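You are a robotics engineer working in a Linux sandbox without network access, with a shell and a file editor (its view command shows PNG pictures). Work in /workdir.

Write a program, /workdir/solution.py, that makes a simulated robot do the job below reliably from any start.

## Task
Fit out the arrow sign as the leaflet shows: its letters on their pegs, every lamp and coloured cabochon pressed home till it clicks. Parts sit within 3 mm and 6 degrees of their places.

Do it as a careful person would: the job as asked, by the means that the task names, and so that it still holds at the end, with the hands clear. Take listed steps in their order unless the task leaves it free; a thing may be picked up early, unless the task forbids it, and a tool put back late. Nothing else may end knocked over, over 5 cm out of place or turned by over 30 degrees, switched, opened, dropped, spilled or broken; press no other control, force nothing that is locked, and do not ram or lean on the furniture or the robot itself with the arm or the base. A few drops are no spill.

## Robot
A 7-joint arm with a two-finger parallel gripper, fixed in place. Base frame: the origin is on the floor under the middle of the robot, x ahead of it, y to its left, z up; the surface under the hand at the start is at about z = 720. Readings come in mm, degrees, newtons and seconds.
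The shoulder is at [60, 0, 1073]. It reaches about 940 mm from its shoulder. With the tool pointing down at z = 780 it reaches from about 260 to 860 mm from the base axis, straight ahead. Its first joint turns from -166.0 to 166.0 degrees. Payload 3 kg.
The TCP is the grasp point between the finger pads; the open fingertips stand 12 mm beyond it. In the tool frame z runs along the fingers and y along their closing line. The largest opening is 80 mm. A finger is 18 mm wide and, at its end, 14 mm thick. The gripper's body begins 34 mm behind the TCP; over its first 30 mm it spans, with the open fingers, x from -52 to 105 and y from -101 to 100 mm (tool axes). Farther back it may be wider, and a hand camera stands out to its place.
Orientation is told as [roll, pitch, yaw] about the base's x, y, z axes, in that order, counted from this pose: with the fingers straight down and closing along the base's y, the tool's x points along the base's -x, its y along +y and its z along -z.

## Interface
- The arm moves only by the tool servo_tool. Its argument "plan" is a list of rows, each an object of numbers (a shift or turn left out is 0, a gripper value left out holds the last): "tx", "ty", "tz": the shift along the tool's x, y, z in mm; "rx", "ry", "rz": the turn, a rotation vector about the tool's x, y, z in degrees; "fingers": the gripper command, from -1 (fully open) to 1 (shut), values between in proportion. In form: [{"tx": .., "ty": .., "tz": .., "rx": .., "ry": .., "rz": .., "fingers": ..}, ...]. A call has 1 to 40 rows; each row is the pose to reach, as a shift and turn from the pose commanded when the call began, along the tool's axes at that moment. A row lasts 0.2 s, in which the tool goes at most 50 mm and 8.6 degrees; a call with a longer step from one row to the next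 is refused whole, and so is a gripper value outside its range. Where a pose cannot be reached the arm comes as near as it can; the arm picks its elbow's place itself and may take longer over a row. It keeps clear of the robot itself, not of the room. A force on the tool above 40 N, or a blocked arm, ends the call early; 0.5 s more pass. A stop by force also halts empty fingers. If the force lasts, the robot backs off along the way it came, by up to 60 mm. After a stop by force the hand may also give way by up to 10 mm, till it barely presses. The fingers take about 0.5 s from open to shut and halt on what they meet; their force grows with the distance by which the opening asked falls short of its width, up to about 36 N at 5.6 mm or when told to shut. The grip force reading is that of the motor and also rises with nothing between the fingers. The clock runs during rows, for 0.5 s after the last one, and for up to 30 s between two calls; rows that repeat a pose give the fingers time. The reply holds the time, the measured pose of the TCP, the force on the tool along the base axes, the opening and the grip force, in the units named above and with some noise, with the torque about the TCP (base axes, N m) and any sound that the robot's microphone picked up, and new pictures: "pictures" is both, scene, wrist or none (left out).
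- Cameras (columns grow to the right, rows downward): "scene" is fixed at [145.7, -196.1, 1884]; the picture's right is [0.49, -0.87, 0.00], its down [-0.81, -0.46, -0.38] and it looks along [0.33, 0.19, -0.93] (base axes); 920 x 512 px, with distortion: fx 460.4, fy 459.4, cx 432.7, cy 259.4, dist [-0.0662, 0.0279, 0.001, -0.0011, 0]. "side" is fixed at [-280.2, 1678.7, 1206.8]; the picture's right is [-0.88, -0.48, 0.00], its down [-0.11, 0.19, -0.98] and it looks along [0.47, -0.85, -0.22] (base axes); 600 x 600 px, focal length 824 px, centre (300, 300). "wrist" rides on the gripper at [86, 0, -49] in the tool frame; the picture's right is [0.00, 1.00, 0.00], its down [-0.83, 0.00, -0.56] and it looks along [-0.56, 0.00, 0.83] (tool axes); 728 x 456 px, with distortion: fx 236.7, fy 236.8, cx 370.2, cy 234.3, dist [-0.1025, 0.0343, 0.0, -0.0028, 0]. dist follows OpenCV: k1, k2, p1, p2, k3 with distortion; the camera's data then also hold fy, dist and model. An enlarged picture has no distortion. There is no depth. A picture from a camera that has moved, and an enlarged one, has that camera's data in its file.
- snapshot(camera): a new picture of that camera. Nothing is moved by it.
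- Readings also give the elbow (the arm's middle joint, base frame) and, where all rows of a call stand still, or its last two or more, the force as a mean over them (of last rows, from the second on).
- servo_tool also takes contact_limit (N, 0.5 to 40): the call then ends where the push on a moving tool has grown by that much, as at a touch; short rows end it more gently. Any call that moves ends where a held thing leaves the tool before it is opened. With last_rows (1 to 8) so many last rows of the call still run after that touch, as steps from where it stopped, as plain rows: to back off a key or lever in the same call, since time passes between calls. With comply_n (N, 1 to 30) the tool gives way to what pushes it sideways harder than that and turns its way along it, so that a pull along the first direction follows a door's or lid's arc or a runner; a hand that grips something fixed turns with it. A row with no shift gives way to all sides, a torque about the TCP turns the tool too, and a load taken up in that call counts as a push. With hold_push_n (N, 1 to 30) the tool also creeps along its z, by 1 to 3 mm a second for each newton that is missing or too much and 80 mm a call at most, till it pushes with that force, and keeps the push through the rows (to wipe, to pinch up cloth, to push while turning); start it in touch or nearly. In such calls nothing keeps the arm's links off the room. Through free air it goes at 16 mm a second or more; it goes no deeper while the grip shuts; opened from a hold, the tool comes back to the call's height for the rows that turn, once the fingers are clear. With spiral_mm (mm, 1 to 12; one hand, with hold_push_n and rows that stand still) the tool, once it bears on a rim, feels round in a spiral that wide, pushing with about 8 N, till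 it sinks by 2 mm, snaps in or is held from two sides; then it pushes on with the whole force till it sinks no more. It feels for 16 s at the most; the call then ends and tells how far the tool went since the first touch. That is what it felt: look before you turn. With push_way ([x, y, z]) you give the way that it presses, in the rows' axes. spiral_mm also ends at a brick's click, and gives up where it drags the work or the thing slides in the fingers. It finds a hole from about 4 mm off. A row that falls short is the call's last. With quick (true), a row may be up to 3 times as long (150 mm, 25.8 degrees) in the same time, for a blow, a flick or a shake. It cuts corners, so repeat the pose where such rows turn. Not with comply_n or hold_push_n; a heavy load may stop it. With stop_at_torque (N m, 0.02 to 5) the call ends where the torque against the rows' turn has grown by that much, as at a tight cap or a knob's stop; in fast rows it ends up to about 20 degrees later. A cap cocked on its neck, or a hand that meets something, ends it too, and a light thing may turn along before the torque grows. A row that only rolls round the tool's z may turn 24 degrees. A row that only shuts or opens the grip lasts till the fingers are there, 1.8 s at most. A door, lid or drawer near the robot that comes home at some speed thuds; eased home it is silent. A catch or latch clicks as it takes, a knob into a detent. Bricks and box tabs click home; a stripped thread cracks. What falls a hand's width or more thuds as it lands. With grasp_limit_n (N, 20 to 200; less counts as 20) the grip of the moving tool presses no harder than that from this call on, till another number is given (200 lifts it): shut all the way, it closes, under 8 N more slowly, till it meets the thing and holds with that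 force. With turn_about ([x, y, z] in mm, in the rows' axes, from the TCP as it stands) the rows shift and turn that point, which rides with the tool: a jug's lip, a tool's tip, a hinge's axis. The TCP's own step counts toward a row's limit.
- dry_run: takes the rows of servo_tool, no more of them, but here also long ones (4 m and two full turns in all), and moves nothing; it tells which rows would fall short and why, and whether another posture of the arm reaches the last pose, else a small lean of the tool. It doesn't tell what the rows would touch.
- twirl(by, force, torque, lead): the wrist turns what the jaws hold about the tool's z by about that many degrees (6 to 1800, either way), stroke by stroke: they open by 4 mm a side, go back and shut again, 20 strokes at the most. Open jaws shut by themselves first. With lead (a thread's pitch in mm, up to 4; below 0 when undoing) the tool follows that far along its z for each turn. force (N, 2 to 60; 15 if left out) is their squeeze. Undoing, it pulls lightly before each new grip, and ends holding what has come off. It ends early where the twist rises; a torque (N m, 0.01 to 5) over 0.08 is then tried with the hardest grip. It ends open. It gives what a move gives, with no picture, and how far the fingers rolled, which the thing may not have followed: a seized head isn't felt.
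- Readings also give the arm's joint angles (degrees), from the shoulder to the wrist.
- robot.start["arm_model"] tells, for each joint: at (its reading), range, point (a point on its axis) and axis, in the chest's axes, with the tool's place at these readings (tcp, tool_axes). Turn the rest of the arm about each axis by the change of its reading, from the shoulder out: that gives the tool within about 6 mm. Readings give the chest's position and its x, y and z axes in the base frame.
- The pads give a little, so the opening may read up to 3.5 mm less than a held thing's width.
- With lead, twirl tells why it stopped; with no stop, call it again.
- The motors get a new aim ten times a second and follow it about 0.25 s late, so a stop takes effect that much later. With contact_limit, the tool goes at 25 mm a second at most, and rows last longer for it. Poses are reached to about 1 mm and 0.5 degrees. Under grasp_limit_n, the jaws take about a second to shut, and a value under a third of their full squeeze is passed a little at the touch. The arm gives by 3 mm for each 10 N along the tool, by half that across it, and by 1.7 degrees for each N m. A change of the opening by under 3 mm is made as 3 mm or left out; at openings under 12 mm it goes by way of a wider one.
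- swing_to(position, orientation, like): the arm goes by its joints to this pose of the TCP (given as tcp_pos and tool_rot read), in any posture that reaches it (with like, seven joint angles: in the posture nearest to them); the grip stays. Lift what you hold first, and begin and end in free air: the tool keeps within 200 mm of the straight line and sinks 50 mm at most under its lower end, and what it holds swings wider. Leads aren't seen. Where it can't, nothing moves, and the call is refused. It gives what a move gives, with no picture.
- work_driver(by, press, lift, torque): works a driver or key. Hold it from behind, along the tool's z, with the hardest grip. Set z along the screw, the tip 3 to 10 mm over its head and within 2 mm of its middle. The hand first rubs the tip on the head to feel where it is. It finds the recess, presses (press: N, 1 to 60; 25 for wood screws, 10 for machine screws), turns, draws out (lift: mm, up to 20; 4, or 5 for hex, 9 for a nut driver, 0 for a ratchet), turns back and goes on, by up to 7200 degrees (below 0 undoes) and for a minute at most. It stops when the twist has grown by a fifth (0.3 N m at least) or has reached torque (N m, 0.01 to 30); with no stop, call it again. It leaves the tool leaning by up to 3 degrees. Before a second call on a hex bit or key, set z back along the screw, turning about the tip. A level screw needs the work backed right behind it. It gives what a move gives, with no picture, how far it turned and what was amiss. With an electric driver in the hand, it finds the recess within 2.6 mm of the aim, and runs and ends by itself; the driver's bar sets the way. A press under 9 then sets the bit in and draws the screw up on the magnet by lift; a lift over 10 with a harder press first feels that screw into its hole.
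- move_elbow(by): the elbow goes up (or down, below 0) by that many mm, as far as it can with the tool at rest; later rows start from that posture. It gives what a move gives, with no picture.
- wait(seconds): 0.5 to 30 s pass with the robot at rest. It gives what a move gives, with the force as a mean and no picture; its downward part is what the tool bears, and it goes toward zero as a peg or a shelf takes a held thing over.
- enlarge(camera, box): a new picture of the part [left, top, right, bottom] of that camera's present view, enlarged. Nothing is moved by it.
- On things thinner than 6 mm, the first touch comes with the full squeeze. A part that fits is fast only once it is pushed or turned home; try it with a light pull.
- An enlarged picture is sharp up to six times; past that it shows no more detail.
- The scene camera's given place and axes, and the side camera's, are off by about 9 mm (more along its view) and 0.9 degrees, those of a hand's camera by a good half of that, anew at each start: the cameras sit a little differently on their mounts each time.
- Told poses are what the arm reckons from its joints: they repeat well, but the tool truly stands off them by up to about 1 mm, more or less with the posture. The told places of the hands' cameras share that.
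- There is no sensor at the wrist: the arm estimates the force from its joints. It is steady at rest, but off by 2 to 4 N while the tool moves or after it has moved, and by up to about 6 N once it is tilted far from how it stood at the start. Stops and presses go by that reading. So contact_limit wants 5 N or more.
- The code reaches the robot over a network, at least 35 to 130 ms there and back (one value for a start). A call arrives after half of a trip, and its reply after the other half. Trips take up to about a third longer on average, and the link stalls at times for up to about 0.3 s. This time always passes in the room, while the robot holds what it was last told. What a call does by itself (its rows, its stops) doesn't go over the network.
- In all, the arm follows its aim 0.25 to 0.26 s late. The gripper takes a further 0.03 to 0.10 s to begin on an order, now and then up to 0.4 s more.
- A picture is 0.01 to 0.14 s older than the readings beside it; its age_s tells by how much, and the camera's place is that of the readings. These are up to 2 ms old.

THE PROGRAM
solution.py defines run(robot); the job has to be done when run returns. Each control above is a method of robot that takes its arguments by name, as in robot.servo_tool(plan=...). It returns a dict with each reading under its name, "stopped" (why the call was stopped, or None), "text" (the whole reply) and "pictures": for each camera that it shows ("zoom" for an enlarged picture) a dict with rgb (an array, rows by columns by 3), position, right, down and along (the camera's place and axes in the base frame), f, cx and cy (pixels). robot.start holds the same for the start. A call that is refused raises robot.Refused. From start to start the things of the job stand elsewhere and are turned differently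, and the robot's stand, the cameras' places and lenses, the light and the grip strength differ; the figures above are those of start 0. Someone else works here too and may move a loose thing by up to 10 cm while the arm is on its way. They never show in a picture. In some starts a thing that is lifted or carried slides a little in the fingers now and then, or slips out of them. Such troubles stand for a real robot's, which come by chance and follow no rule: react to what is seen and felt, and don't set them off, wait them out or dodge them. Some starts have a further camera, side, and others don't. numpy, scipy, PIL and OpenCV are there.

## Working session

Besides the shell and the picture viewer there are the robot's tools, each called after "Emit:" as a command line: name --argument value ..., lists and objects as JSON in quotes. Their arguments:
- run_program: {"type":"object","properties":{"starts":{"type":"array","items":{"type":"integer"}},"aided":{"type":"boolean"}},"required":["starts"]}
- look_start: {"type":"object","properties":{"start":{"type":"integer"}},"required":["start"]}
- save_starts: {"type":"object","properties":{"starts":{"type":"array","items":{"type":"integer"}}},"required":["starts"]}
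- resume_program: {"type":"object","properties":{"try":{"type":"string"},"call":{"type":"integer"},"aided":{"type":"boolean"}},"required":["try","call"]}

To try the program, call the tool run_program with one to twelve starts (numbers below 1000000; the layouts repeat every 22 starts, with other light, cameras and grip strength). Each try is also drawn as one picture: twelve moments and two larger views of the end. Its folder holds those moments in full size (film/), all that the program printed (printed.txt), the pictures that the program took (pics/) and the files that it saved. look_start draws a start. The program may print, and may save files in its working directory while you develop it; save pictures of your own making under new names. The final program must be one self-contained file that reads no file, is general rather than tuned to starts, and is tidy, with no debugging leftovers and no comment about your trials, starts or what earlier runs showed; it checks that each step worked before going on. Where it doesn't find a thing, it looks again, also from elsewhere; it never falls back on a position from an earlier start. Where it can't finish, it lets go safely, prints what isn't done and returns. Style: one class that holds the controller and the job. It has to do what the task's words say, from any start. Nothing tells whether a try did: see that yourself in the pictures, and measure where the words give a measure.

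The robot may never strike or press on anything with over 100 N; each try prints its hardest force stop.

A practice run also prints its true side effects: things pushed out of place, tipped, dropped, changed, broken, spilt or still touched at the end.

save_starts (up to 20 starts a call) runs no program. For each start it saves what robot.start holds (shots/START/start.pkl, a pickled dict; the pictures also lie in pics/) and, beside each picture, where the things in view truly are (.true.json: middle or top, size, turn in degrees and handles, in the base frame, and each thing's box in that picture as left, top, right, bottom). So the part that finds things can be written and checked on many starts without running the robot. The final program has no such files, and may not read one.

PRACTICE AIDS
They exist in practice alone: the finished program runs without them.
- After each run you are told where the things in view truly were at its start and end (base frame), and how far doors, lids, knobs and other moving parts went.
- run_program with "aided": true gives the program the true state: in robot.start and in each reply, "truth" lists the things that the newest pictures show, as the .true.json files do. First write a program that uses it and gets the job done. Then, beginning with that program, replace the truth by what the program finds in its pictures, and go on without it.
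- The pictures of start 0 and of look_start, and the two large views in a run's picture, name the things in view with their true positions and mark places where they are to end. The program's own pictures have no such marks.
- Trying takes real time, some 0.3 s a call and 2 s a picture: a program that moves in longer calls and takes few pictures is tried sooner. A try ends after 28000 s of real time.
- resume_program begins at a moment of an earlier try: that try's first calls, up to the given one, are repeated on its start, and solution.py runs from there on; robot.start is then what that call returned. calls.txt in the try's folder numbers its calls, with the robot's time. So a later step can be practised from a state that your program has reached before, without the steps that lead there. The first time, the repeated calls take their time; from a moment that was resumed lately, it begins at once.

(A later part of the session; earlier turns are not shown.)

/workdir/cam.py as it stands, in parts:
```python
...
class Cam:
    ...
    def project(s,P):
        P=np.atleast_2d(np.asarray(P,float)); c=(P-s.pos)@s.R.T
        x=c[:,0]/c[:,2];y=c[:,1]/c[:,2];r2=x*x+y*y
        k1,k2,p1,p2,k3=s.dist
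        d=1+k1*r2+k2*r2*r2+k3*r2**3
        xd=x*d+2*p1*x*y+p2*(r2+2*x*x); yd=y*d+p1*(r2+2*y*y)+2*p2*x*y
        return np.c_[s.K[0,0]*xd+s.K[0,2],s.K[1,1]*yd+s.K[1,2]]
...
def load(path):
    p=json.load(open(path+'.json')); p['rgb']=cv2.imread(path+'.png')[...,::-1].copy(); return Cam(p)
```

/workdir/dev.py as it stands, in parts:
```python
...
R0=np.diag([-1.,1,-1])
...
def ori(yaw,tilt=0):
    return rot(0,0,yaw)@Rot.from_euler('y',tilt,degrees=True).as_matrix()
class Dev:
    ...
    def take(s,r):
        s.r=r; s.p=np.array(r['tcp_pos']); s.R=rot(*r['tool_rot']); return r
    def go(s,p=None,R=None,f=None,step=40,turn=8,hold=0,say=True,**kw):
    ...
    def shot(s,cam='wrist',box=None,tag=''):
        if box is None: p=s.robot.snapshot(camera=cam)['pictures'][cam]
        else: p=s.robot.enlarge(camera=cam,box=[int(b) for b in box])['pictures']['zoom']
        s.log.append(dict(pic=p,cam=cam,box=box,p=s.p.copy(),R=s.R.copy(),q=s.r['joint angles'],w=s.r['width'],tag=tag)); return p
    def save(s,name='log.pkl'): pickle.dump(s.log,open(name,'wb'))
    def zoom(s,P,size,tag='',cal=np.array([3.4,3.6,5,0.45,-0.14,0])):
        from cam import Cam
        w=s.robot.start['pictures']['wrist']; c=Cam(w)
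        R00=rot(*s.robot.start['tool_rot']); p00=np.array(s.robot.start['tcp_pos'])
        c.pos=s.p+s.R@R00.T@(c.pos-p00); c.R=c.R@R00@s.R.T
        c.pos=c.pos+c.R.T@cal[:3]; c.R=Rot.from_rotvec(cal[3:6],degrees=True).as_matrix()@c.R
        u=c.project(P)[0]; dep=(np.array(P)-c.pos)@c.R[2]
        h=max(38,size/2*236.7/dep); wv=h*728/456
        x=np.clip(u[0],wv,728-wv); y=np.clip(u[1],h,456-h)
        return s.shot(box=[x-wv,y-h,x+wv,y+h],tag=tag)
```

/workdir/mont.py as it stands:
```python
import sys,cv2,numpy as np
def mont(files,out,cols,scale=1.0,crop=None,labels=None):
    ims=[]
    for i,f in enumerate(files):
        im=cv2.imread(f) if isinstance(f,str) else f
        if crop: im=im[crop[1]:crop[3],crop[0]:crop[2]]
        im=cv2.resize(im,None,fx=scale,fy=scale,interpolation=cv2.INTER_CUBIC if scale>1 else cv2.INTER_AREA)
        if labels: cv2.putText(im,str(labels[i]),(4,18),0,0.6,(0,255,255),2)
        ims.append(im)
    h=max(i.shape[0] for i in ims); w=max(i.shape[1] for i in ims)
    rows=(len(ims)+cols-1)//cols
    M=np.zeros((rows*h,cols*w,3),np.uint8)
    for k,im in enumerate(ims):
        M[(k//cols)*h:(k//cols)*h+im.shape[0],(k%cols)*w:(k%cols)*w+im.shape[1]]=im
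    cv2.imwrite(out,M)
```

```bash
cd /workdir; cat >> dev.py <<'E'
    def swing(s,p,R,like=None):
        from kin import Arm
        if not hasattr(s,'arm'): s.arm=Arm(s.robot.start)
        q0=np.array(s.r['joint angles'])
        if like is None:
            az=np.degrees(np.arctan2(p[1],p[0]-60))
            seeds=np.array([[az+a,20,-a,120,b,60,c] for a in (0,-30,30) for b in (-70,0,70) for c in (-160,-50,60)],float)
            q,e=s.arm.ik(np.array(p,float),R,seeds)
            d=(q-(s.arm.lo+s.arm.hi)/2)/((s.arm.hi-s.arm.lo)/2)
            c=e*10+(d**6).sum(1)+(q[:,2]/100)**2; like=q[c.argmin()]; print('ik',like.round(),e[c.argmin()].round(2))
        e=Rot.from_matrix(R@R0).as_euler('xyz',degrees=True)
        r=s.take(s.robot.swing_to(position=list(map(float,p)),orientation=list(map(float,e)),like=list(map(float,like))))
        print('swing t',r['time'],(s.p-p).round(1),Rot.from_matrix(s.R@R.T).as_rotvec(degrees=True).round(2),np.round(r['joint angles']),r['stopped'],r['text'].split('\n')[-3:-2])
E
sed -i 's/cal=np.array(\[3.4,3.6,5,0.45,-0.14,0\])/cal=np.array([3.22,2.81,15.88,0.47,0.01,-0.15])/' dev.py
cat > solution.py <<'E'
import sys,os,time
sys.path.insert(0,'/workdir')
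from dev import *
def run(robot):
    d=Dev(robot)
    try: job(d)
    finally: d.save()
def fing(w): return 1-w/40
def job(d):
    up=np.array([0,0,1.])
    # lamp
    b=np.array([499.84,458.93,730.8]); ax=np.array([np.cos(np.radians(87.6)),np.sin(np.radians(87.6)),0])
    R=ori(-92.4,-30); g=b+ax*14+up*5.5
    d.go(f=fing(40))
    d.swing(g+up*100,R)
    d.go(g+up*20,R); d.go(g,R,step=10); d.go(g,R); d.zoom(b+ax*7,70,'before')
    d.go(f=1,hold=2); d.zoom(b+ax*7,70,'held')
    Rp=d.R.copy(); loc=Rp.T@(b-d.p); loc[1]=0; al=Rp.T@ax
    d.go(d.p+up*150); d.zoom(d.p,70,'lifted')
    S=np.array([456.06+70,205.73,764.4])
    R=ori(90,60); print(loc,R@al)
    at=lambda h:S+up*h-R@loc
    d.swing(at(110),R); d.zoom(d.p,70,'turned')
    d.go(at(18),R); d.go(at(18),R); d.zoom(d.p-up*15,80,'hover')
    side=d.robot.start['pictures']['side']
    def sidez():
        from cam import Cam
        u=Cam(side).project(S+up*20)[0]; d.shot('side',[u[0]-50,u[1]-50,u[0]+50,u[1]+50],'side')
    sidez()
    for h in (12,10,8,6,5,4,3,2,1,0,-1,-2,-3,-4):
        p0=d.p.copy()
        r=d.go(d.p-up*(6 if h==12 else 2 if h>=6 else 1),d.R,hold=2); print('   base height',(d.p+d.R@loc-S).round(1))
        if 'click' in r['text']: break
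    sidez(); d.zoom(d.p-up*15,80,'in')
    d.go(f=fing(40),hold=2); d.go(d.p-d.R[:,2]*30+up*30); d.zoom(S+up*10,80,'out'); sidez()
E
```

```text
(no output)
```

Emit:
run_program --starts '[0]'

```text
start 0: the program ran to its end; ended at 43 s after 36 calls; force stops 0; side effects: none; picture: runs/007_start0/film.png
truly, at the start (base frame, mm): angled letter middle [803.0, 452.0, 726.0], turned -48.0 degrees; round letter middle [564.0, 561.0, 726.0], turned 72.0 degrees; crossed letter middle [678.0, 393.0, 726.0], turned 91.0 degrees; round letter middle [648.0, 260.0, 726.0], turned 74.0 degrees; plug-in lamp middle [297.0, 426.0, 730.0], turned 177.0 degrees; plug-in lamp middle [574.0, 491.0, 730.0], turned 179.0 degrees; plug-in lamp middle [512.0, 277.0, 730.0], turned 159.0 degrees; plug-in lamp middle [499.0, 466.0, 730.0], turned -169.0 degrees; plug-in lamp middle [461.0, 433.0, 730.0], turned 82.0 degrees; plug-in lamp middle [653.0, 68.0, 730.0], turned 115.0 degrees; plug-in lamp middle [271.0, 196.0, 730.0], turned -155.0 degrees; plug-in lamp middle [377.0, 529.0, 730.0], turned 129.0 degrees; cabochon middle [324.0, -113.0, 744.0], turned -157.0 degrees; cabochon middle [501.0, -264.0, 744.0], turned 160.0 degrees; cabochon middle [629.0, -212.0, 744.0], turned 76.0 degrees; cabochon middle [366.0, -280.0, 744.0], turned -107.0 degrees
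truly, at the end (base frame, mm): angled letter middle [803.0, 452.0, 726.0], turned -48.0 degrees; round letter middle [564.0, 561.0, 726.0], turned 72.0 degrees; crossed letter middle [678.0, 393.0, 726.0], turned 91.0 degrees; round letter middle [648.0, 260.0, 726.0], turned 74.0 degrees; plug-in lamp middle [297.0, 426.0, 730.0], turned 177.0 degrees; plug-in lamp middle [574.0, 491.0, 730.0], turned 179.0 degrees; plug-in lamp middle [512.0, 277.0, 730.0], turned 159.0 degrees; plug-in lamp middle [525.0, 205.0, 773.0], turned 75.0 degrees; plug-in lamp middle [461.0, 433.0, 730.0], turned 82.0 degrees; plug-in lamp middle [653.0, 68.0, 730.0], turned 115.0 degrees; plug-in lamp middle [271.0, 196.0, 730.0], turned -155.0 degrees; plug-in lamp middle [377.0, 529.0, 730.0], turned 129.0 degrees; cabochon middle [324.0, -113.0, 744.0], turned -157.0 degrees; cabochon middle [501.0, -264.0, 744.0], turned 160.0 degrees; cabochon middle [629.0, -212.0, 744.0], turned 76.0 degrees; cabochon middle [366.0, -280.0, 744.0], turned -107.0 degrees
e: [0.3, 0.43, -1.75]']
   base height [-0.3 -0.1 10.1]
t 25.4 err [-0.1  0.2  0. ] [0. 0. 0.] F [-1.1, -0.1, -2.1] w 19.6 36.3 q [ 39  44   0 104 -42  82 -25] None ['mean force: [-1.03, -0.1, -1.85]']
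   base height [-0.4  0.1  8.1]
t 26.6 err [-0.2 -0.2 -0.2] [-0.1   0.1   0.03] F [-2.7, -0.4, -0.4] w 19.6 36.5 q [ 39  45   0 103 -42  82 -25] None ['mean force: [-2.72, -0.42, -0.34]']
   base height [-0.6 -0.1  5.9]
t 27.9 err [ 0.1 -0.1 -0.1] [0. 0. 0.] F [-3.0, -1.0, -0.5] w 19.6 35.6 q [ 39  45   0 103 -42  82 -25] None ['mean force: [-2.89, -1.06, -0.39]']
   base height [-0.5 -0.2  4.8]
t 29.1 err [0.  0.  0.9] [0. 0. 0.] F [-2.9, -1.2, -0.8] w 19.6 35.7 q [ 39  45   0 103 -42  82 -25] None ['mean force: [-2.84, -1.07, -0.69]']
   base height [-0.5 -0.2  4.7]
t 30.3 err [-0.3 -0.4 -0.8] [-0.   0.  -0.1] F [-3.0, -2.0, -0.3] w 19.6 36.5 q [ 39  45   0 103 -42  82 -25] None ['mean force: [-3.08, -1.97, -0.35]']
   base height [-0.8 -0.6  2.9]
t 31.5 err [0.1 0.1 0.1] [ 0.   -0.05  0.09] F [-3.4, -1.5, 1.4] w 19.6 36.0 q [ 39  45   0 103 -42  82 -25] None ['mean force: [-3.34, -1.55, 1.31]']
   base height [-0.7 -0.5  2. ]
t 32.7 err [0.  0.1 0.9] [-0.1   0.05 -0.19] F [-4.2, -2.1, 3.9] w 19.6 36.2 q [ 39  45   0 103 -42  82 -25] None ['mean force: [-3.51, -2.59, 3.42]']
   base height [-0.7 -0.4  1.9]
t 34.0 err [0.1 0.  0.9] [ 0.   -0.05 -0.01] F [-4.9, -2.5, 6.2] w 19.6 35.9 q [ 39  45   0 103 -42  82 -25] None ['mean force: [-4.95, -2.46, 6.31]']
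   base height [-0.6 -0.4  1.8]
t 35.2 err [0.  0.  0.9] [0. 0. 0.] F [-5.8, -3.0, 9.5] w 19.6 36.0 q [ 39  45   0 103 -42  82 -25] None ['mean force: [-5.87, -2.9, 9.43]']
   base height [-0.6 -0.4  1.7]
t 36.4 err [0.  0.1 1. ] [-0.1  -0.05 -0.01] F [-5.5, -4.6, 12.5] w 19.6 35.9 q [ 40  45   0 103 -42  82 -24] None ['mean force: [-5.61, -4.69, 12.4]']
   base height [-0.6 -0.4  1.7]
t 37.6 err [0.1 0.  0.9] [ 0.    0.05 -0.09] F [-7.3, -3.9, 15.4] w 19.6 35.9 q [ 39  45   0 103 -42  82 -25] None ['mean force: [-7.28, -3.9, 15.26]']
   base height [-0.5 -0.4  1.6]
t 38.8 err [0.  0.  0.9] [-0.1  -0.05  0.09] F [-8.1, -4.3, 18.3] w 19.6 36.6 q [ 40  46   0 103 -42  82 -24] None ['mean force: [-8.25, -4.2, 18.23]']
   base height [-0.5 -0.4  1.5]
t 41.4 err [-0.3 -0.2  0.6] [0. 0. 0.] F [0.4, -0.9, -0.2] w 39.6 0.0 q [ 40  45   0 103 -42  82 -24] None ['mean force: [0.49, -1.02, -0.09]']
t 42.4 err [ 0.7  1.2 -5.5] [ 0.1   0.05 -0.09] F [-1.0, -1.3, -0.9] w 39.6 0.0 q [ 41  43   1 100 -41  87 -27] None []
```

```bash
cd /workdir; cat > show.py <<'E'
import sys,glob,pickle
from mont import *
def last(): return sorted(glob.glob('runs/*'))[-1]
if __name__=='__main__':
    r=last(); print(r); print(open(r+'/printed.txt').read())
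    L=pickle.load(open(r+'/log.pkl','rb'))
    mont([l['pic']['rgb'][...,::-1].copy() for l in L],'v/a.png',4,0.6,labels=[l['tag'] for l in L])
E
python3 show.py
```

```text
runs/007_start0
t 1.0 err [ 0.   0.1 -0.1] [ 0.  -0.1  0. ] F [-0.1, -0.1, 0.0] w 40.0 0.1 q [ 54  -2   2 135   0  47  56] None ['mean force: [0.0, 0.0, -0.02]']
ik [  13.   72.   65.   74.  -69.  102. -188.] 0.0
swing t 7.6 [-0.1 -0.1 -0.2] [ 0.    0.09 -0.15] [  14.   71.   63.   74.  -67.  102. -188.] None ['elbow: [343.0, 146.8, 1142.9]']
t 8.8 err [0.1 0.1 0.1] [-0.01 -0.17  0.2 ] F [-1.0, -0.9, -1.4] w 40.0 0.1 q [  16   77   60   71  -71   96 -188] None []
t 10.0 err [ 0.3 -0.4  0.3] [-0.01 -0.26  0.25] F [0.1, 0.7, -1.9] w 40.0 0.1 q [  17   79   58   70  -72   95 -188] None []
t 10.8 err [-0.2  0.6 -0.3] [-0.19  0.18 -0.3 ] F [-0.1, 0.8, -0.4] w 40.0 0.1 q [  18   79   58   69  -71   95 -188] None []
t 12.3 err [0.1 0.1 0.2] [ 0.21  0.16 -0.  ] F [-1.1, 0.0, -0.1] w 19.6 35.5 q [  17   79   58   69  -71   95 -188] None ['mean force: [-0.69, 0.12, -0.18]']
t 13.9 err [-0.1 -0.7  0.4] [0.   0.09 0.05] F [-1.0, 1.1, -2.6] w 19.6 36.2 q [  14   66   65   74  -64  105 -190] None []
[-10.00987745   0.          12.0130366 ] [ 5.23591067e-03 -2.11043639e-05  9.99986292e-01]
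ik [ 40.  32.  -0. 107. -42.  89. -30.] 0.0
swing t 19.3 [-0.3 -0.2  0.3] [-0.2  -0.15  0.16] [ 40.  32.  -0. 108. -42.  89. -30.] None ['elbow: [241.9, 152.8, 1296.9]']
t 20.8 err [-0.1  0.3 -0.4] [0.2  0.05 0.01] F [0.1, 0.1, -2.0] w 19.6 36.0 q [ 40  43   0 104 -42  83 -25] None []
t 21.6 err [-0.3 -0.  -0.3] [0.2  0.1  0.03] F [0.0, -0.1, -2.3] w 19.6 36.1 q [ 39  43   0 104 -42  83 -25] None []
t 23.0 err [0.1 0.1 0.5] [0. 0. 0.] F [0.9, -0.1, -2.2] w 19.6 35.6 q [ 39  44   0 104 -42  82 -25] None ['mean force: [0.92, -0.18, -2.35]']
   base height [-0.2  0.1 12.2]
t 24.2 err [-0.1 -0.2 -0.1] [-0.    0.05 -0.09] F [0.3, 0.3, -1.8] w 19.6 36.2 q [ 39  44   0 104 -42  82 -25] None ['mean force: [0.3, 0.43, -1.75]']
   base height [-0.3 -0.1 10.1]
t 25.4 err [-0.1  0.2  0. ] [0. 0. 0.] F [-1.1, -0.1, -2.1] w 19.6 36.3 q [ 39  44   0 104 -42  82 -25] None ['mean force: [-1.03, -0.1, -1.85]']
   base height [-0.4  0.1  8.1]
t 26.6 err [-0.2 -0.2 -0.2] [-0.1   0.1   0.03] F [-2.7, -0.4, -0.4] w 19.6 36.5 q [ 39  45   0 103 -42  82 -25] None ['mean force: [-2.72, -0.42, -0.34]']
   base height [-0.6 -0.1  5.9]
t 27.9 err [ 0.1 -0.1 -0.1] [0. 0. 0.] F [-3.0, -1.0, -0.5] w 19.6 35.6 q [ 39  45   0 103 -42  82 -25] None ['mean force: [-2.89, -1.06, -0.39]']
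   base height [-0.5 -0.2  4.8]
t 29.1 err [0.  0.  0.9] [0. 0. 0.] F [-2.9, -1.2, -0.8] w 19.6 35.7 q [ 39  45   0 103 -42  82 -25] None ['mean force: [-2.84, -1.07, -0.69]']
   base height [-0.5 -0.2  4.7]
t 30.3 err [-0.3 -0.4 -0.8] [-0.   0.  -0.1] F [-3.0, -2.0, -0.3] w 19.6 36.5 q [ 39  45   0 103 -42  82 -25] None ['mean force: [-3.08, -1.97, -0.35]']
   base height [-0.8 -0.6  2.9]
t 31.5 err [0.1 0.1 0.1] [ 0.   -0.05  0.09] F [-3.4, -1.5, 1.4] w 19.6 36.0 q [ 39  45   0 103 -42  82 -25] None ['mean force: [-3.34, -1.55, 1.31]']
   base height [-0.7 -0.5  2. ]
t 32.7 err [0.  0.1 0.9] [-0.1   0.05 -0.19] F [-4.2, -2.1, 3.9] w 19.6 36.2 q [ 39  45   0 103 -42  82 -25] None ['mean force: [-3.51, -2.59, 3.42]']
   base height [-0.7 -0.4  1.9]
t 34.0 err [0.1 0.  0.9] [ 0.   -0.05 -0.01] F [-4.9, -2.5, 6.2] w 19.6 35.9 q [ 39  45   0 103 -42  82 -25] None ['mean force: [-4.95, -2.46, 6.31]']
   base height [-0.6 -0.4  1.8]
t 35.2 err [0.  0.  0.9] [0. 0. 0.] F [-5.8, -3.0, 9.5] w 19.6 36.0 q [ 39  45   0 103 -42  82 -25] None ['mean force: [-5.87, -2.9, 9.43]']
   base height [-0.6 -0.4  1.7]
t 36.4 err [0.  0.1 1. ] [-0.1  -0.05 -0.01] F [-5.5, -4.6, 12.5] w 19.6 35.9 q [ 40  45   0 103 -42  82 -24] None ['mean force: [-5.61, -4.69, 12.4]']
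   base height [-0.6 -0.4  1.7]
t 37.6 err [0.1 0.  0.9] [ 0.    0.05 -0.09] F [-7.3, -3.9, 15.4] w 19.6 35.9 q [ 39  45   0 103 -42  82 -25] None ['mean force: [-7.28, -3.9, 15.26]']
   base height [-0.5 -0.4  1.6]
t 38.8 err [0.  0.  0.9] [-0.1  -0.05  0.09] F [-8.1, -4.3, 18.3] w 19.6 36.6 q [ 40  46   0 103 -42  82 -24] None ['mean force: [-8.25, -4.2, 18.23]']
   base height [-0.5 -0.4  1.5]
t 41.4 err [-0.3 -0.2  0.6] [0. 0. 0.] F [0.4, -0.9, -0.2] w 39.6 0.0 q [ 40  45   0 103 -42  82 -24] None ['mean force: [0.49, -1.02, -0.09]']
t 42.4 err [ 0.7  1.2 -5.5] [ 0.1   0.05 -0.09] F [-1.0, -1.3, -0.9] w 39.6 0.0 q [ 41  43   1 100 -41  87 -27] None []
```

View /workdir/v/a.png

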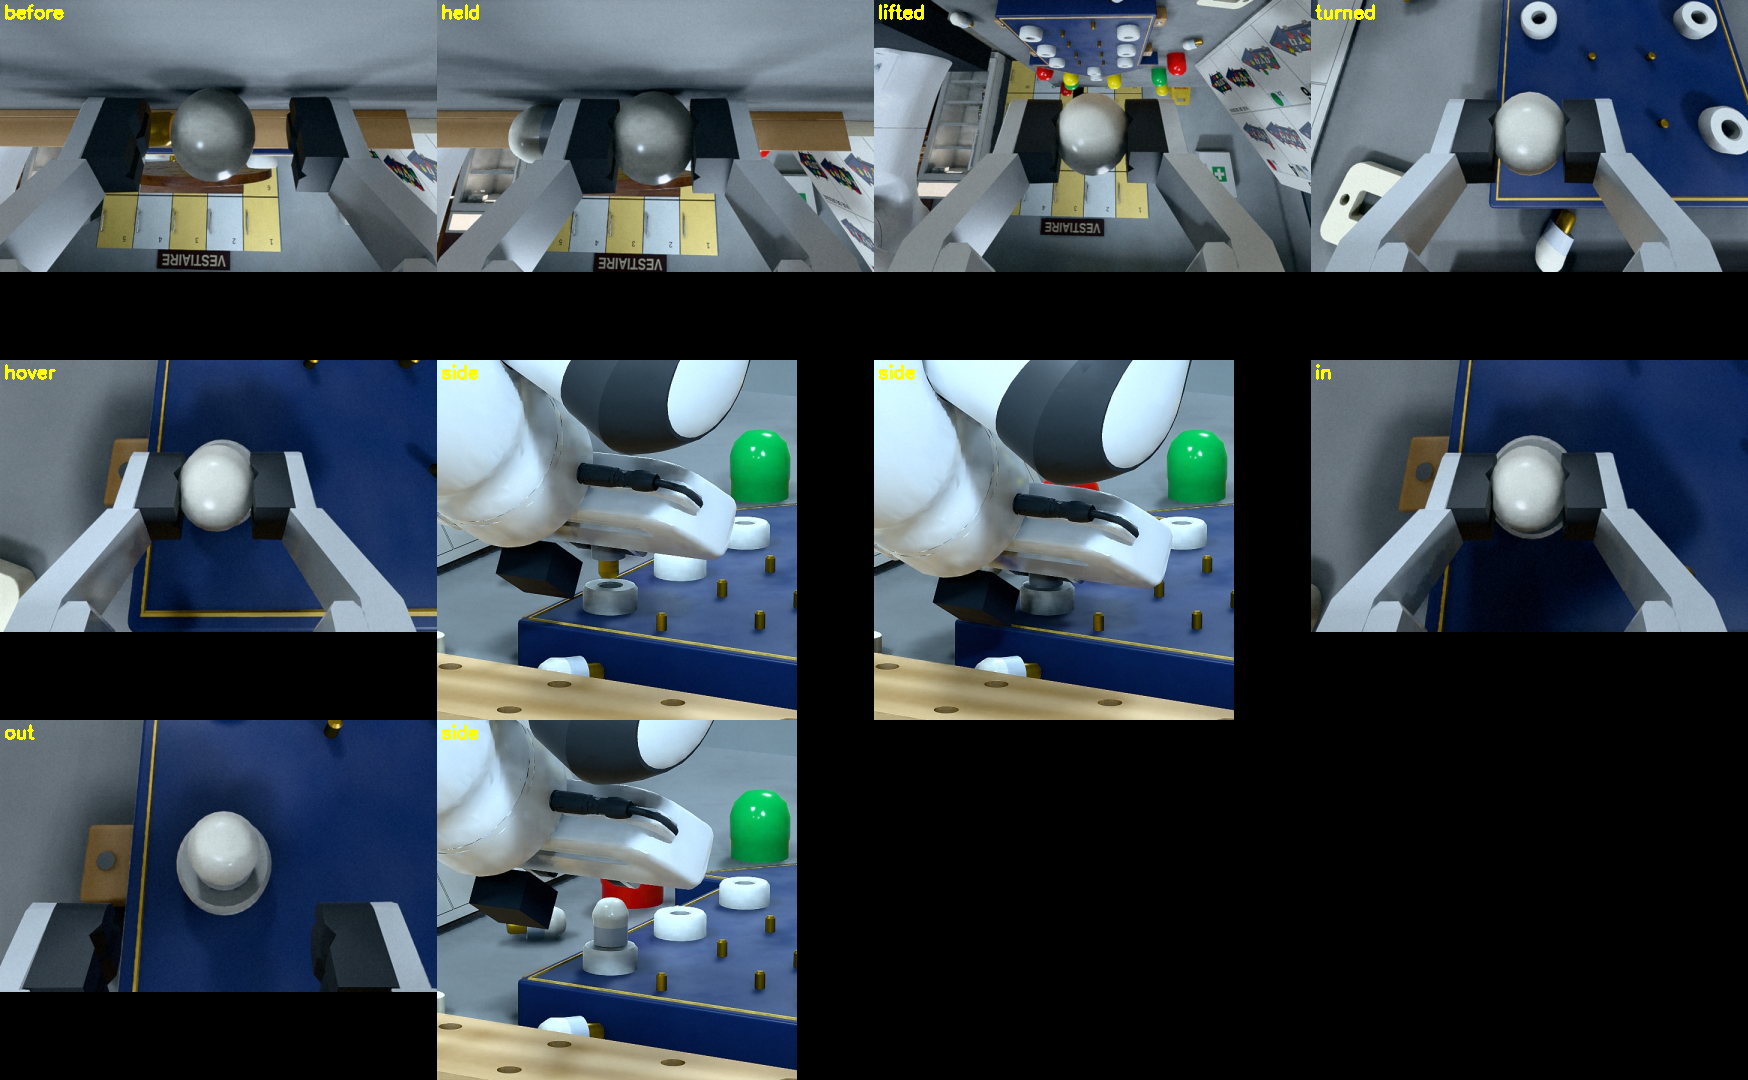

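```bash
cd /workdir; cat > solution.py <<'E'
import sys,os,time
sys.path.insert(0,'/workdir')
from dev import *
class W:
    def __init__(s,r):
        s.r=r; s.start=dict(r.start); s0=pickle.load(open('/workdir/shots/0/start.pkl','rb')); s.now=r.start; s.start=s0
    def __getattr__(s,k): return getattr(s.r,k)
def run(robot):
    print(list(robot.start))
    w=W(robot); d=Dev(w); d.take(robot.wait(seconds=0.5))
    try: job(d)
    finally: d.save()
def fing(w): return 1-w/40
def job(d):
    up=np.array([0,0,1.])
    S=np.array([456.06+70,205.73,764.4])
    side=d.robot.start['pictures']['side']
    def sidez(S):
        from cam import Cam
        u=Cam(side).project(S+up*20)[0]; d.shot('side',[u[0]-50,u[1]-50,u[0]+50,u[1]+50],'side')
    R=ori(90,0)
    d.go(S+up*80,R,f=1); d.go(S+up*44,R); d.go(S+up*44,R)
    for k in range(9):
        r=d.go(d.p-up*(2 if k<2 else 1.3),d.R,hold=2); print('   h',(d.p-S).round(1))
        if 'click' in r['text']: print(r); break
    d.go(d.p+up*40); sidez(S)
    # letter O
    c=np.array([649.15,260.52,732.5]); R=ori(74.3+90-180)
    d.go(c+up*90,R,f=fing(66)); d.go(c+up*20,R); d.go(c+up*1.5,R,step=10); d.go(c+up*1.5,R); d.zoom(c,100,'before')
    d.go(f=1,hold=2); d.zoom(c,100,'held'); Rp=d.R.copy(); loc=Rp.T@(c-d.p); loc[1]=0
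    d.go(d.p+up*90); T=np.array([456.06,205.73-56,762.5]); R=ori(0)
    d.go(T+up*80-R@loc,R); d.go(T+up*16-R@loc,R); d.go(T+up*16-R@loc,R); d.zoom(T,110,'hover')
    r=d.go(d.p-up*20,d.R,contact_limit=8); print((d.p+d.R@loc-T).round(1)); d.zoom(T,110,'down')
    d.go(f=fing(62),hold=1); d.go(d.p+up*80); d.zoom(T,110,'out')
    # cabochon
    c=np.array([630,-211.3,720.6]); R=ori(0)
    d.go(c+up*130,R,f=fing(66)); d.go(c+up*70,R); d.go(c+up*28,R,step=15); d.go(c+up*28,R); d.zoom(c+up*20,90,'before')
    d.go(f=1,hold=2); d.zoom(c+up*20,90,'held'); loc=d.R.T@(c-d.p); loc[1]=0
    d.go(d.p+up*100); B=S-up*14
    d.go(B+up*60-R@loc,R); d.go(B+up*20-R@loc,R); d.go(B+up*20-R@loc,R); d.zoom(B+up*25,90,'hover')
    for k in range(16):
        r=d.go(d.p-up*(4 if k<4 else 1.3),d.R,hold=2); print('   h',(d.p+d.R@loc-B).round(1))
        if 'click' in r['text'] or r['force'][2]>33: break
    d.zoom(B+up*25,90,'in')
    d.go(f=fing(60),hold=1); d.go(d.p+up*60); d.zoom(B+up*25,90,'out'); sidez(S)
E
```

```text
(no output)
```

Emit:
resume_program --try "007_start0" --call 36

```text
start 0: the program ran to its end; ended at 113 s after 65 calls; force stops 0; side effects: none; picture: runs/008_start0/film.png
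truly, at the start (base frame, mm): angled letter middle [803.0, 452.0, 726.0], turned -48.0 degrees; round letter middle [564.0, 561.0, 726.0], turned 72.0 degrees; crossed letter middle [678.0, 393.0, 726.0], turned 91.0 degrees; round letter middle [648.0, 260.0, 726.0], turned 74.0 degrees; plug-in lamp middle [297.0, 426.0, 730.0], turned 177.0 degrees; plug-in lamp middle [574.0, 491.0, 730.0], turned 179.0 degrees; plug-in lamp middle [512.0, 277.0, 730.0], turned 159.0 degrees; plug-in lamp middle [499.0, 466.0, 730.0], turned -169.0 degrees; plug-in lamp middle [461.0, 433.0, 730.0], turned 82.0 degrees; plug-in lamp middle [653.0, 68.0, 730.0], turned 115.0 degrees; plug-in lamp middle [271.0, 196.0, 730.0], turned -155.0 degrees; plug-in lamp middle [377.0, 529.0, 730.0], turned 129.0 degrees; cabochon middle [324.0, -113.0, 744.0], turned -157.0 degrees; cabochon middle [501.0, -264.0, 744.0], turned 160.0 degrees; cabochon middle [629.0, -212.0, 744.0], turned 76.0 degrees; cabochon middle [366.0, -280.0, 744.0], turned -107.0 degrees
truly, at the end (base frame, mm): angled letter middle [803.0, 452.0, 726.0], turned -48.0 degrees; round letter middle [564.0, 561.0, 726.0], turned 72.0 degrees; crossed letter middle [678.0, 393.0, 726.0], turned 91.0 degrees; round letter middle [455.0, 149.0, 756.0], turned 90.0 degrees; plug-in lamp middle [297.0, 426.0, 730.0], turned 177.0 degrees; plug-in lamp middle [574.0, 491.0, 730.0], turned 179.0 degrees; plug-in lamp middle [512.0, 277.0, 730.0], turned 159.0 degrees; plug-in lamp middle [525.0, 205.0, 773.0], turned 75.0 degrees; plug-in lamp middle [461.0, 433.0, 730.0], turned 82.0 degrees; plug-in lamp middle [653.0, 68.0, 730.0], turned 115.0 degrees; plug-in lamp middle [271.0, 196.0, 730.0], turned -155.0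 degrees; plug-in lamp middle [377.0, 529.0, 730.0], turned 129.0 degrees; cabochon middle [324.0, -113.0, 744.0], turned -157.0 degrees; cabochon middle [501.0, -264.0, 744.0], turned 160.0 degrees; cabochon middle [531.0, 205.0, 781.0], turned 76.0 degrees; cabochon middle [366.0, -280.0, 744.0], turned -107.0 degrees
0.4 -0.4 12.2]
t 94.7 err [ 1.1 -0.1  3.3] [-0.   0.1  0.1] F [-5.8, -0.5, 16.6] w 41.2 35.7 q [ 29  25  -5 134   5  22  20] None ['mean force: [-5.87, -0.62, 16.83]']
   h [ 0.7 -0.5 11.5]
t 95.9 err [0.6 0.2 0.7] [ 0.  -0.1 -0. ] F [-4.5, 0.2, 18.9] w 41.2 36.1 q [ 30  25  -5 134   5  22  20] None ['mean force: [-4.63, 0.11, 18.95]']
   h [ 1.3 -0.3 10.9]
t 97.1 err [0.4 0.  0.9] [ 0.  -0.1 -0.1] F [-2.8, -0.3, 18.9] w 41.2 36.4 q [ 30  25  -5 134   5  22  20] None ['mean force: [-3.31, -0.81, 19.07]']
   h [ 1.8 -0.3 10.5]
t 98.4 err [0.8 0.2 0.6] [0.  0.  0.1] F [-2.1, -0.8, 21.0] w 41.2 36.5 q [ 29  25  -5 134   5  22  20] None ['mean force: [-2.34, -0.85, 21.13]']
   h [ 2.6 -0.1  9.8]
t 99.6 err [ 1.  -0.2  0.3] [ 0.1 -0.1 -0.1] F [-0.9, -0.6, 21.5] w 41.2 36.4 q [ 29  26  -5 133   5  22  20] None ['mean force: [-1.03, -0.71, 21.82]']
   h [ 3.6 -0.2  8.8]
t 100.8 err [0.3 0.  0.9] [ 0.  -0.1 -0.1] F [1.3, -0.9, 23.0] w 41.2 35.8 q [ 29  26  -5 134   5  21  20] None ['mean force: [0.79, -1.24, 22.94]']
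   h [ 4.  -0.2  8.4]
t 102.0 err [0.4 0.2 0.4] [ 0.  -0.1 -0. ] F [1.9, -0.8, 23.6] w 41.2 35.7 q [ 29  26  -5 133   5  21  20] None ['mean force: [1.66, -0.96, 24.09]']
   h [ 4.4 -0.   7.5]
t 103.2 err [ 1.2  0.2 -0.1] [-0.3 -0.1  0.1] F [2.8, -1.2, 22.9] w 41.2 35.9 q [ 30  26  -5 133   5  21  20] None ['mean force: [2.7, -1.15, 23.17]']
   h [5.7 0.  6.1]
t 104.4 err [-0.2 -0.2  1. ] [ 0.3 -0.4 -0.1] F [0.6, -0.7, 22.4] w 41.2 36.0 q [ 30  26  -5 134   5  20  20] None ['mean force: [0.53, -0.75, 22.24]']
   h [ 5.7 -0.   5.8]
t 105.7 err [0.  0.  1.3] [-0.   0.1  0. ] F [-0.6, -1.2, 27.2] w 41.2 36.0 q [ 30  26  -5 133   5  20  20] None ['mean force: [-0.73, -1.35, 27.44]']
   h [ 5.6 -0.   5.8]
t 106.9 err [0.1 0.  1.2] [0. 0. 0.] F [-1.4, -1.7, 29.6] w 41.2 35.7 q [ 30  26  -5 133   5  20  20] None ['mean force: [-1.47, -1.7, 29.86]']
   h [ 5.7 -0.   5.7]
t 108.1 err [0.  0.  1.3] [0. 0. 0.] F [-2.2, -2.0, 32.1] w 41.2 36.4 q [ 29  26  -5 133   5  20  20] None ['mean force: [-2.3, -2.07, 32.27]']
   h [ 5.7 -0.   5.7]
t 109.3 err [0.  0.  1.2] [0. 0. 0.] F [-3.0, -2.3, 34.4] w 41.2 36.0 q [ 29  26  -5 133   5  20  20] None ['mean force: [-3.02, -2.39, 34.5]']
   h [ 5.7 -0.   5.6]
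t 111.5 err [0.  0.  0.1] [ 0.  -0.2 -0. ] F [-2.4, 1.1, -1.0] w 60.2 0.0 q [ 30  26  -5 134   5  20  20] None ['mean force: [-2.57, 1.23, -0.81]']
t 112.5 err [ -5.2  -0.2 -17.7] [-0.3  0.4 -0. ] F [0.1, 1.3, -3.2] w 60.2 0.0 q [ 31  19  -6 135   4  26  21] None []
```

```bash
cd /workdir; python3 show.py | sed 's/ q \[.*\] None/ /; s/mean force/mf/' | cut -c1-420
```

```text
runs/008_start0
['stopped', 'text', 'time', 'tcp_pos', 'tool_rot', 'force', 'ft_torque', 'width', 'gripper_force', 'joint angles', 'elbow', 'chest position', 'chest axes', '6.00 times; it has an f, cx and cy of its own', 'pictures', 'arm_model']
t 46.0 err [-0.2 -0.7 -0.1] [ 0.1 -0.2 -0.1] F [-1.4, 0.8, -2.4] w 0.0 28.1  []
t 46.8 err [-0.3  0.1  0.4] [-0.1  0.2  0.3] F [-0.9, 1.2, -1.6] w 0.0 28.0  []
t 47.6 err [ 0.3  0.6 -0.7] [ 0.1 -0.3 -0.2] F [-0.7, 1.5, -1.6] w 0.0 27.8  []
t 48.8 err [ 0.1 -0.1 -0.1] [0. 0. 0.] F [-0.3, 1.3, -0.7] w 0.0 27.5  ['mf: [-0.15, 1.24, -0.97]']
   h [ 0.4  0.5 41.2]
t 50.0 err [0.  0.1 1.5] [0. 0. 0.] F [-0.4, 1.6, 1.1] w 0.0 28.2  ['mf: [-0.51, 1.66, 0.99]']
   h [ 0.4  0.6 40.7]
t 51.2 err [0.2 0.1 1.2] [0. 0. 0.] F [-0.4, 1.7, 4.0] w 0.0 27.7  ['mf: [-0.4, 1.62, 3.96]']
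   h [ 0.6  0.7 40.6]
t 52.5 err [-0.2 -0.2  1.2] [ 0.1 -0.1 -0. ] F [0.3, 1.7, 6.2] w 0.0 28.2  ['mf: [0.31, 1.78, 6.2]']
   h [ 0.4  0.5 40.5]
t 53.7 err [0.4 0.2 1.1] [0. 0. 0.] F [-0.1, 1.8, 10.5] w 0.0 28.0  ['mf: [-0.25, 1.69, 10.4]']
   h [ 0.8  0.7 40.3]
t 54.9 err [ 0.2 -0.1  1.1] [-0.  -0.1 -0. ] F [-0.2, 1.2, 12.6] w 0.0 28.1  ['mf: [-0.27, 1.29, 12.87]']
   h [ 1.   0.6 40.1]
t 56.1 err [0.2 0.2 1.2] [0. 0. 0.] F [-1.3, 0.8, 15.5] w 0.0 27.7  ['mf: [-1.3, 0.78, 15.6]']
   h [ 1.2  0.8 40. ]
t 57.3 err [0.3 0.1 1.2] [-0.  -0.1  0.1] F [-1.2, 1.1, 17.9] w 0.0 28.1  ['mf: [-1.21, 0.98, 17.97]']
   h [ 1.5  0.9 39.9]
t 58.5 err [0.  0.  1.2] [0. 0. 0.] F [-0.5, 1.5, 19.8] w 0.0 28.1  ['mf: [-0.52, 1.45, 19.87]']
   h [ 1.5  0.9 39.8]
t 59.4 err [-1.3 -0.6 -9.6] [ 0.   0.3 -0.1] F [-0.2, 0.8, -3.3] w 0.0 28.0  []
t 62.9 err [ 0.2  0.7 -0.1] [0.04 0.51 0.  ] F [-1.4, 0.4, -3.6] w 66.0 0.0  []
t 63.9 err [ 0.9 -1.   0.3] [-0.08 -0.29  0.2 ] F [-0.3, 1.2, -1.7] w 66.0 0.0  []
t 64.9 err [-0.8  0.5 -0.4] [-0.12 -0.07 -0.4 ] F [-1.7, 2.8, -2.4] w 66.0 0.0  []
t 65.7 err [ 0.5 -0.  -0.5] [0.25 0.14 0.2 ] F [-2.7, 0.5, -3.4] w 66.0 0.0  []
t 67.3 err [-0.1 -0.1  0.5] [0.03 0.1  0.  ] F [-1.3, 1.4, -1.3] w 49.2 36.4  ['mf: [-1.71, 1.27, -1.72]']
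t 68.6 err [-0.9  0.2 -0.3] [0. 0. 0.] F [-0.3, 0.0, -1.7] w 49.2 35.6  []
t 70.4 err [ 0.3 -0.9 -0.1] [ 0.   0.  -0.1] F [-1.3, 2.2, -1.9] w 49.2 36.5  []
t 71.4 err [ 0.1  0.3 -0.1] [ 0.   0.  -0.1] F [0.0, 0.3, -3.1] w 49.2 36.4  []
t 72.2 err [-0.   0.3 -0.2] [0.  0.  0.4] F [0.4, -0.6, -3.8] w 49.2 35.8  []
t 73.6 err [ 0.1 -0.2 15.2] [0. 0. 0.] F [-2.0, 0.4, -1.6] w 49.2 35.3 q [ 24  19  -2 150   4  11  18] stopped in row 1: the force on the tool changed by as much as was asked; the commanded pose now lies on the row's line, as far along as the tool got ["stopped in row 1: the force on the tool changed by as much as was asked; the commanded pose now lies on the row's line, as far along as the tool got"]
[ 0.1  0.1 11. ]
t 74.9 err [0.1 0.  0. ] [0. 0. 0.] F [-2.0, 0.3, -1.3] w 62.0 0.0  ['mf: [-2.08, 0.38, -1.35]']
t 75.9 err [-0.2 -0.6  0.8] [ 0.  -0.1  0. ] F [-0.7, 0.0, -1.8] w 62.0 0.1  []
t 78.9 err [-0.9  0.5  0.3] [-0.1 -0.   0.1] F [-2.5, 1.9, -1.1] w 66.0 0.0  []
t 80.2 err [ 0.6  0.  -0.8] [ 0.1 -0.2 -0.4] F [-1.4, 1.5, -0.9] w 66.0 0.1  []
t 81.4 err [0.5 0.1 0.5] [-0.2  0.2  0.1] F [-1.9, 0.0, -1.3] w 66.0 0.1  []
t 82.2 err [-0.8 -0.3  0.4] [-0.2  0.2  0.1] F [-1.0, -0.3, -1.9] w 66.0 0.1  []
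t 83.7 err [-0.2  0.2 -0.3] [ 0.2 -0.4 -0. ] F [-1.8, 0.0, -2.3] w 41.2 35.7  ['mf: [-1.22, -0.27, -1.98]']
t 85.1 err [-0.3 -0.1 -0.7] [-0.   0.1  0. ] F [-2.0, 0.5, -2.8] w 41.2 35.8  []
t 87.9 err [1.1 0.4 1.4] [ 0.2 -0.  -0.1] F [-1.1, 1.8, -2.7] w 41.2 36.3  []
t 88.9 err [-0.3 -0.3  0.1] [ 0.3 -0.  -0.2] F [-1.8, -0.5, -2.3] w 41.2 35.7  []
t 89.7 err [-0.4 -0.2 -0. ] [-0.4  0.2  0.4] F [-1.1, 0.2, -2.7] w 41.2 36.1  []
t 91.0 err [-0.1  0.   0.1] [0. 0. 0.] F [-0.7, -0.8, -0.8] w 41.2 36.2  ['mf: [-0.69, -0.61, -0.8]']
   h [-0.6 -0.4 16.1]
t 92.3 err [0.1 0.  0.2] [0. 0. 0.] F [-2.3, 1.1, -0.5] w 41.2 36.2  ['mf: [-2.58, 0.82, 0.41]']
   h [-0.5 -0.4 12.3]
t 93.5 err [0.2 0.  3.9] [ 0.1  0.2 -0. ] F [-4.8, -0.2, 8.9] w 41.2 35.4  ['mf: [-4.81, -0.14, 9.02]']
   h [-0.4 -0.4 12.2]
t 94.7 err [ 1.1 -0.1  3.3] [-0.   0.1  0.1] F [-5.8, -0.5, 16.6] w 41.2 35.7  ['mf: [-5.87, -0.62, 16.83]']
   h [ 0.7 -0.5 11.5]
t 95.9 err [0.6 0.2 0.7] [ 0.  -0.1 -0. ] F [-4.5, 0.2, 18.9] w 41.2 36.1  ['mf: [-4.63, 0.11, 18.95]']
   h [ 1.3 -0.3 10.9]
t 97.1 err [0.4 0.  0.9] [ 0.  -0.1 -0.1] F [-2.8, -0.3, 18.9] w 41.2 36.4  ['mf: [-3.31, -0.81, 19.07]']
   h [ 1.8 -0.3 10.5]
t 98.4 err [0.8 0.2 0.6] [0.  0.  0.1] F [-2.1, -0.8, 21.0] w 41.2 36.5  ['mf: [-2.34, -0.85, 21.13]']
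   h [ 2.6 -0.1  9.8]
t 99.6 err [ 1.  -0.2  0.3] [ 0.1 -0.1 -0.1] F [-0.9, -0.6, 21.5] w 41.2 36.4  ['mf: [-1.03, -0.71, 21.82]']
   h [ 3.6 -0.2  8.8]
t 100.8 err [0.3 0.  0.9] [ 0.  -0.1 -0.1] F [1.3, -0.9, 23.0] w 41.2 35.8  ['mf: [0.79, -1.24, 22.94]']
   h [ 4.  -0.2  8.4]
t 102.0 err [0.4 0.2 0.4] [ 0.  -0.1 -0. ] F [1.9, -0.8, 23.6] w 41.2 35.7  ['mf: [1.66, -0.96, 24.09]']
   h [ 4.4 -0.   7.5]
t 103.2 err [ 1.2  0.2 -0.1] [-0.3 -0.1  0.1] F [2.8, -1.2, 22.9] w 41.2 35.9  ['mf: [2.7, -1.15, 23.17]']
   h [5.7 0.  6.1]
t 104.4 err [-0.2 -0.2  1. ] [ 0.3 -0.4 -0.1] F [0.6, -0.7, 22.4] w 41.2 36.0  ['mf: [0.53, -0.75, 22.24]']
   h [ 5.7 -0.   5.8]
t 105.7 err [0.  0.  1.3] [-0.   0.1  0. ] F [-0.6, -1.2, 27.2] w 41.2 36.0  ['mf: [-0.73, -1.35, 27.44]']
   h [ 5.6 -0.   5.8]
t 106.9 err [0.1 0.  1.2] [0. 0. 0.] F [-1.4, -1.7, 29.6] w 41.2 35.7  ['mf: [-1.47, -1.7, 29.86]']
   h [ 5.7 -0.   5.7]
t 108.1 err [0.  0.  1.3] [0. 0. 0.] F [-2.2, -2.0, 32.1] w 41.2 36.4  ['mf: [-2.3, -2.07, 32.27]']
   h [ 5.7 -0.   5.7]
t 109.3 err [0.  0.  1.2] [0. 0. 0.] F [-3.0, -2.3, 34.4] w 41.2 36.0  ['mf: [-3.02, -2.39, 34.5]']
   h [ 5.7 -0.   5.6]
t 111.5 err [0.  0.  0.1] [ 0.  -0.2 -0. ] F [-2.4, 1.1, -1.0] w 60.2 0.0  ['mf: [-2.57, 1.23, -0.81]']
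t 112.5 err [ -5.2  -0.2 -17.7] [-0.3  0.4 -0. ] F [0.1, 1.3, -3.2] w 60.2 0.0  []
```

View /workdir/v/a.png

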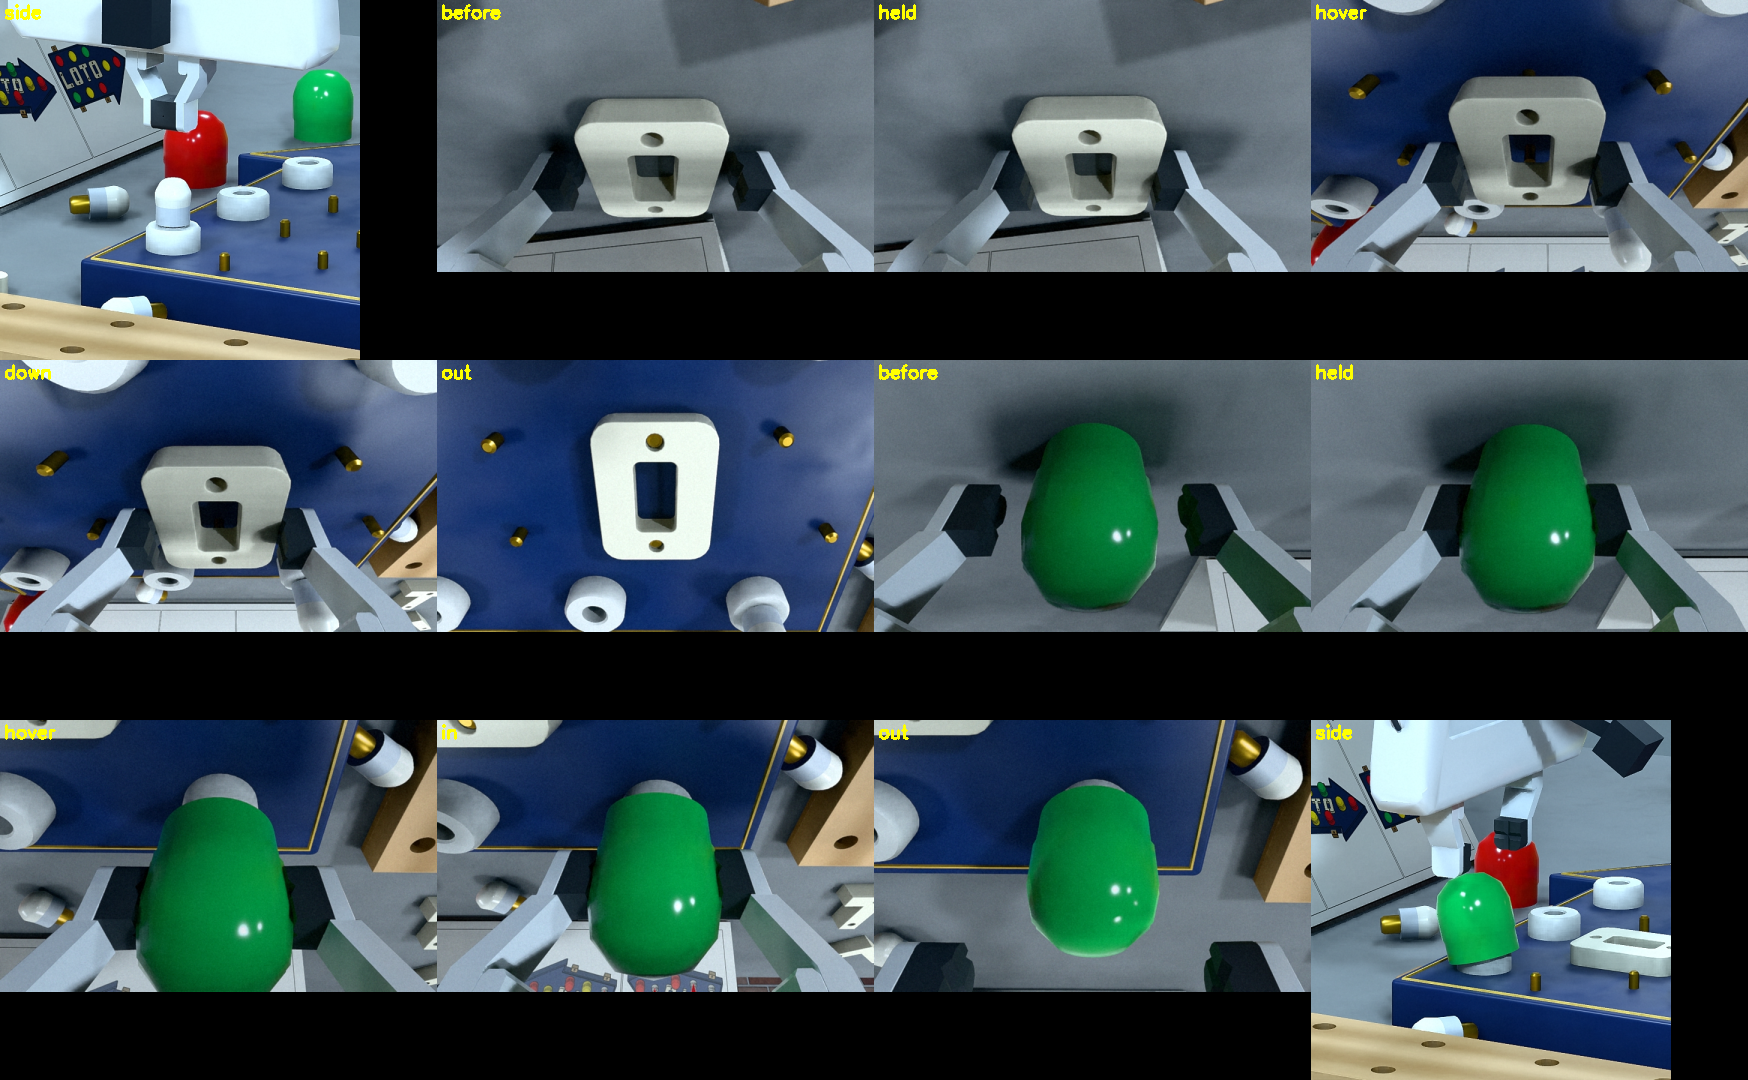

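```bash
cd /workdir; python3 - <<'E'
s=open('solution.py').read()
s=s[:s.index("    R=ori(90,0)")]+'''    R=ori(90,0)
    def brief(r): print('    ',[l for l in r['text'].split('\\n') if l.split(':')[0] not in ('time','tcp_pos','tool_rot','force','ft_torque','width','gripper_force','joint angles','elbow','chest position','chest axes',"joints allow a turn about the tool's z of")],[k for k in r if k not in d.robot.start])
    d.go(S+up*80,R,f=1,say=False); d.go(S+up*42,R,say=False); d.go(S+up*42,R,say=False)
    r=d.go(d.p-up*8,d.R,step=2); print('   h',(d.p-S).round(1))
    for k in range(8):
        r=d.go(d.p-up*1,d.R,hold=1); print('   h',(d.p-S).round(1))
        if 'click' in r['text']: brief(r); break
    d.go(d.p+up*50,say=False); sidez(S)
    c=np.array([502.03,-263.25,720.6]); R=ori(0)
    d.go(d.p+up*60,say=False)
    d.go(c+up*130,R,f=fing(66),say=False); d.go(c+up*70,R,say=False); d.go(c+up*26,R,step=15,say=False); d.go(c+up*26,R,say=False); loc0=d.R.T@(c-d.p)
    d.go(f=1,hold=2); d.zoom(c+up*20,100,'held'); loc=d.R.T@(c-d.p); loc[1]=0; print(loc0,loc)
    d.go(d.p+up*100,say=False); B=S-up*14
    d.go(B+up*60-R@loc,R,say=False); d.go(B+up*17-R@loc,R,say=False); d.go(B+up*17-R@loc,R,say=False); d.zoom(B+up*25,100,'hover')
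    r=d.go(d.p-up*16,d.R,step=2,contact_limit=5); print('   h',(d.p+d.R@loc-B).round(1))
    d.zoom(B+up*25,100,'in')
    d.go(f=fing(60),hold=1); d.zoom(B+up*25,100,'open');d.go(d.p+up*60,say=False); d.zoom(B+up*25,90,'out'); sidez(S)
    d.go(f=1,hold=1,say=False); d.go(B+up*68,R,say=False); d.go(B+up*68,R,say=False)
    r=d.go(d.p-up*16,d.R,step=2,contact_limit=5); print('   h',(d.p-B).round(1))
    for k in range(14):
        r=d.go(d.p-up*1,d.R,hold=1); print('   h',(d.p-B).round(1))
        if 'click' in r['text']: brief(r); break
        if r['stopped']: break
    d.go(d.p+up*50,say=False); sidez(S)
'''
open('solution.py','w').write(s)
E
```

```text
(no output)
```

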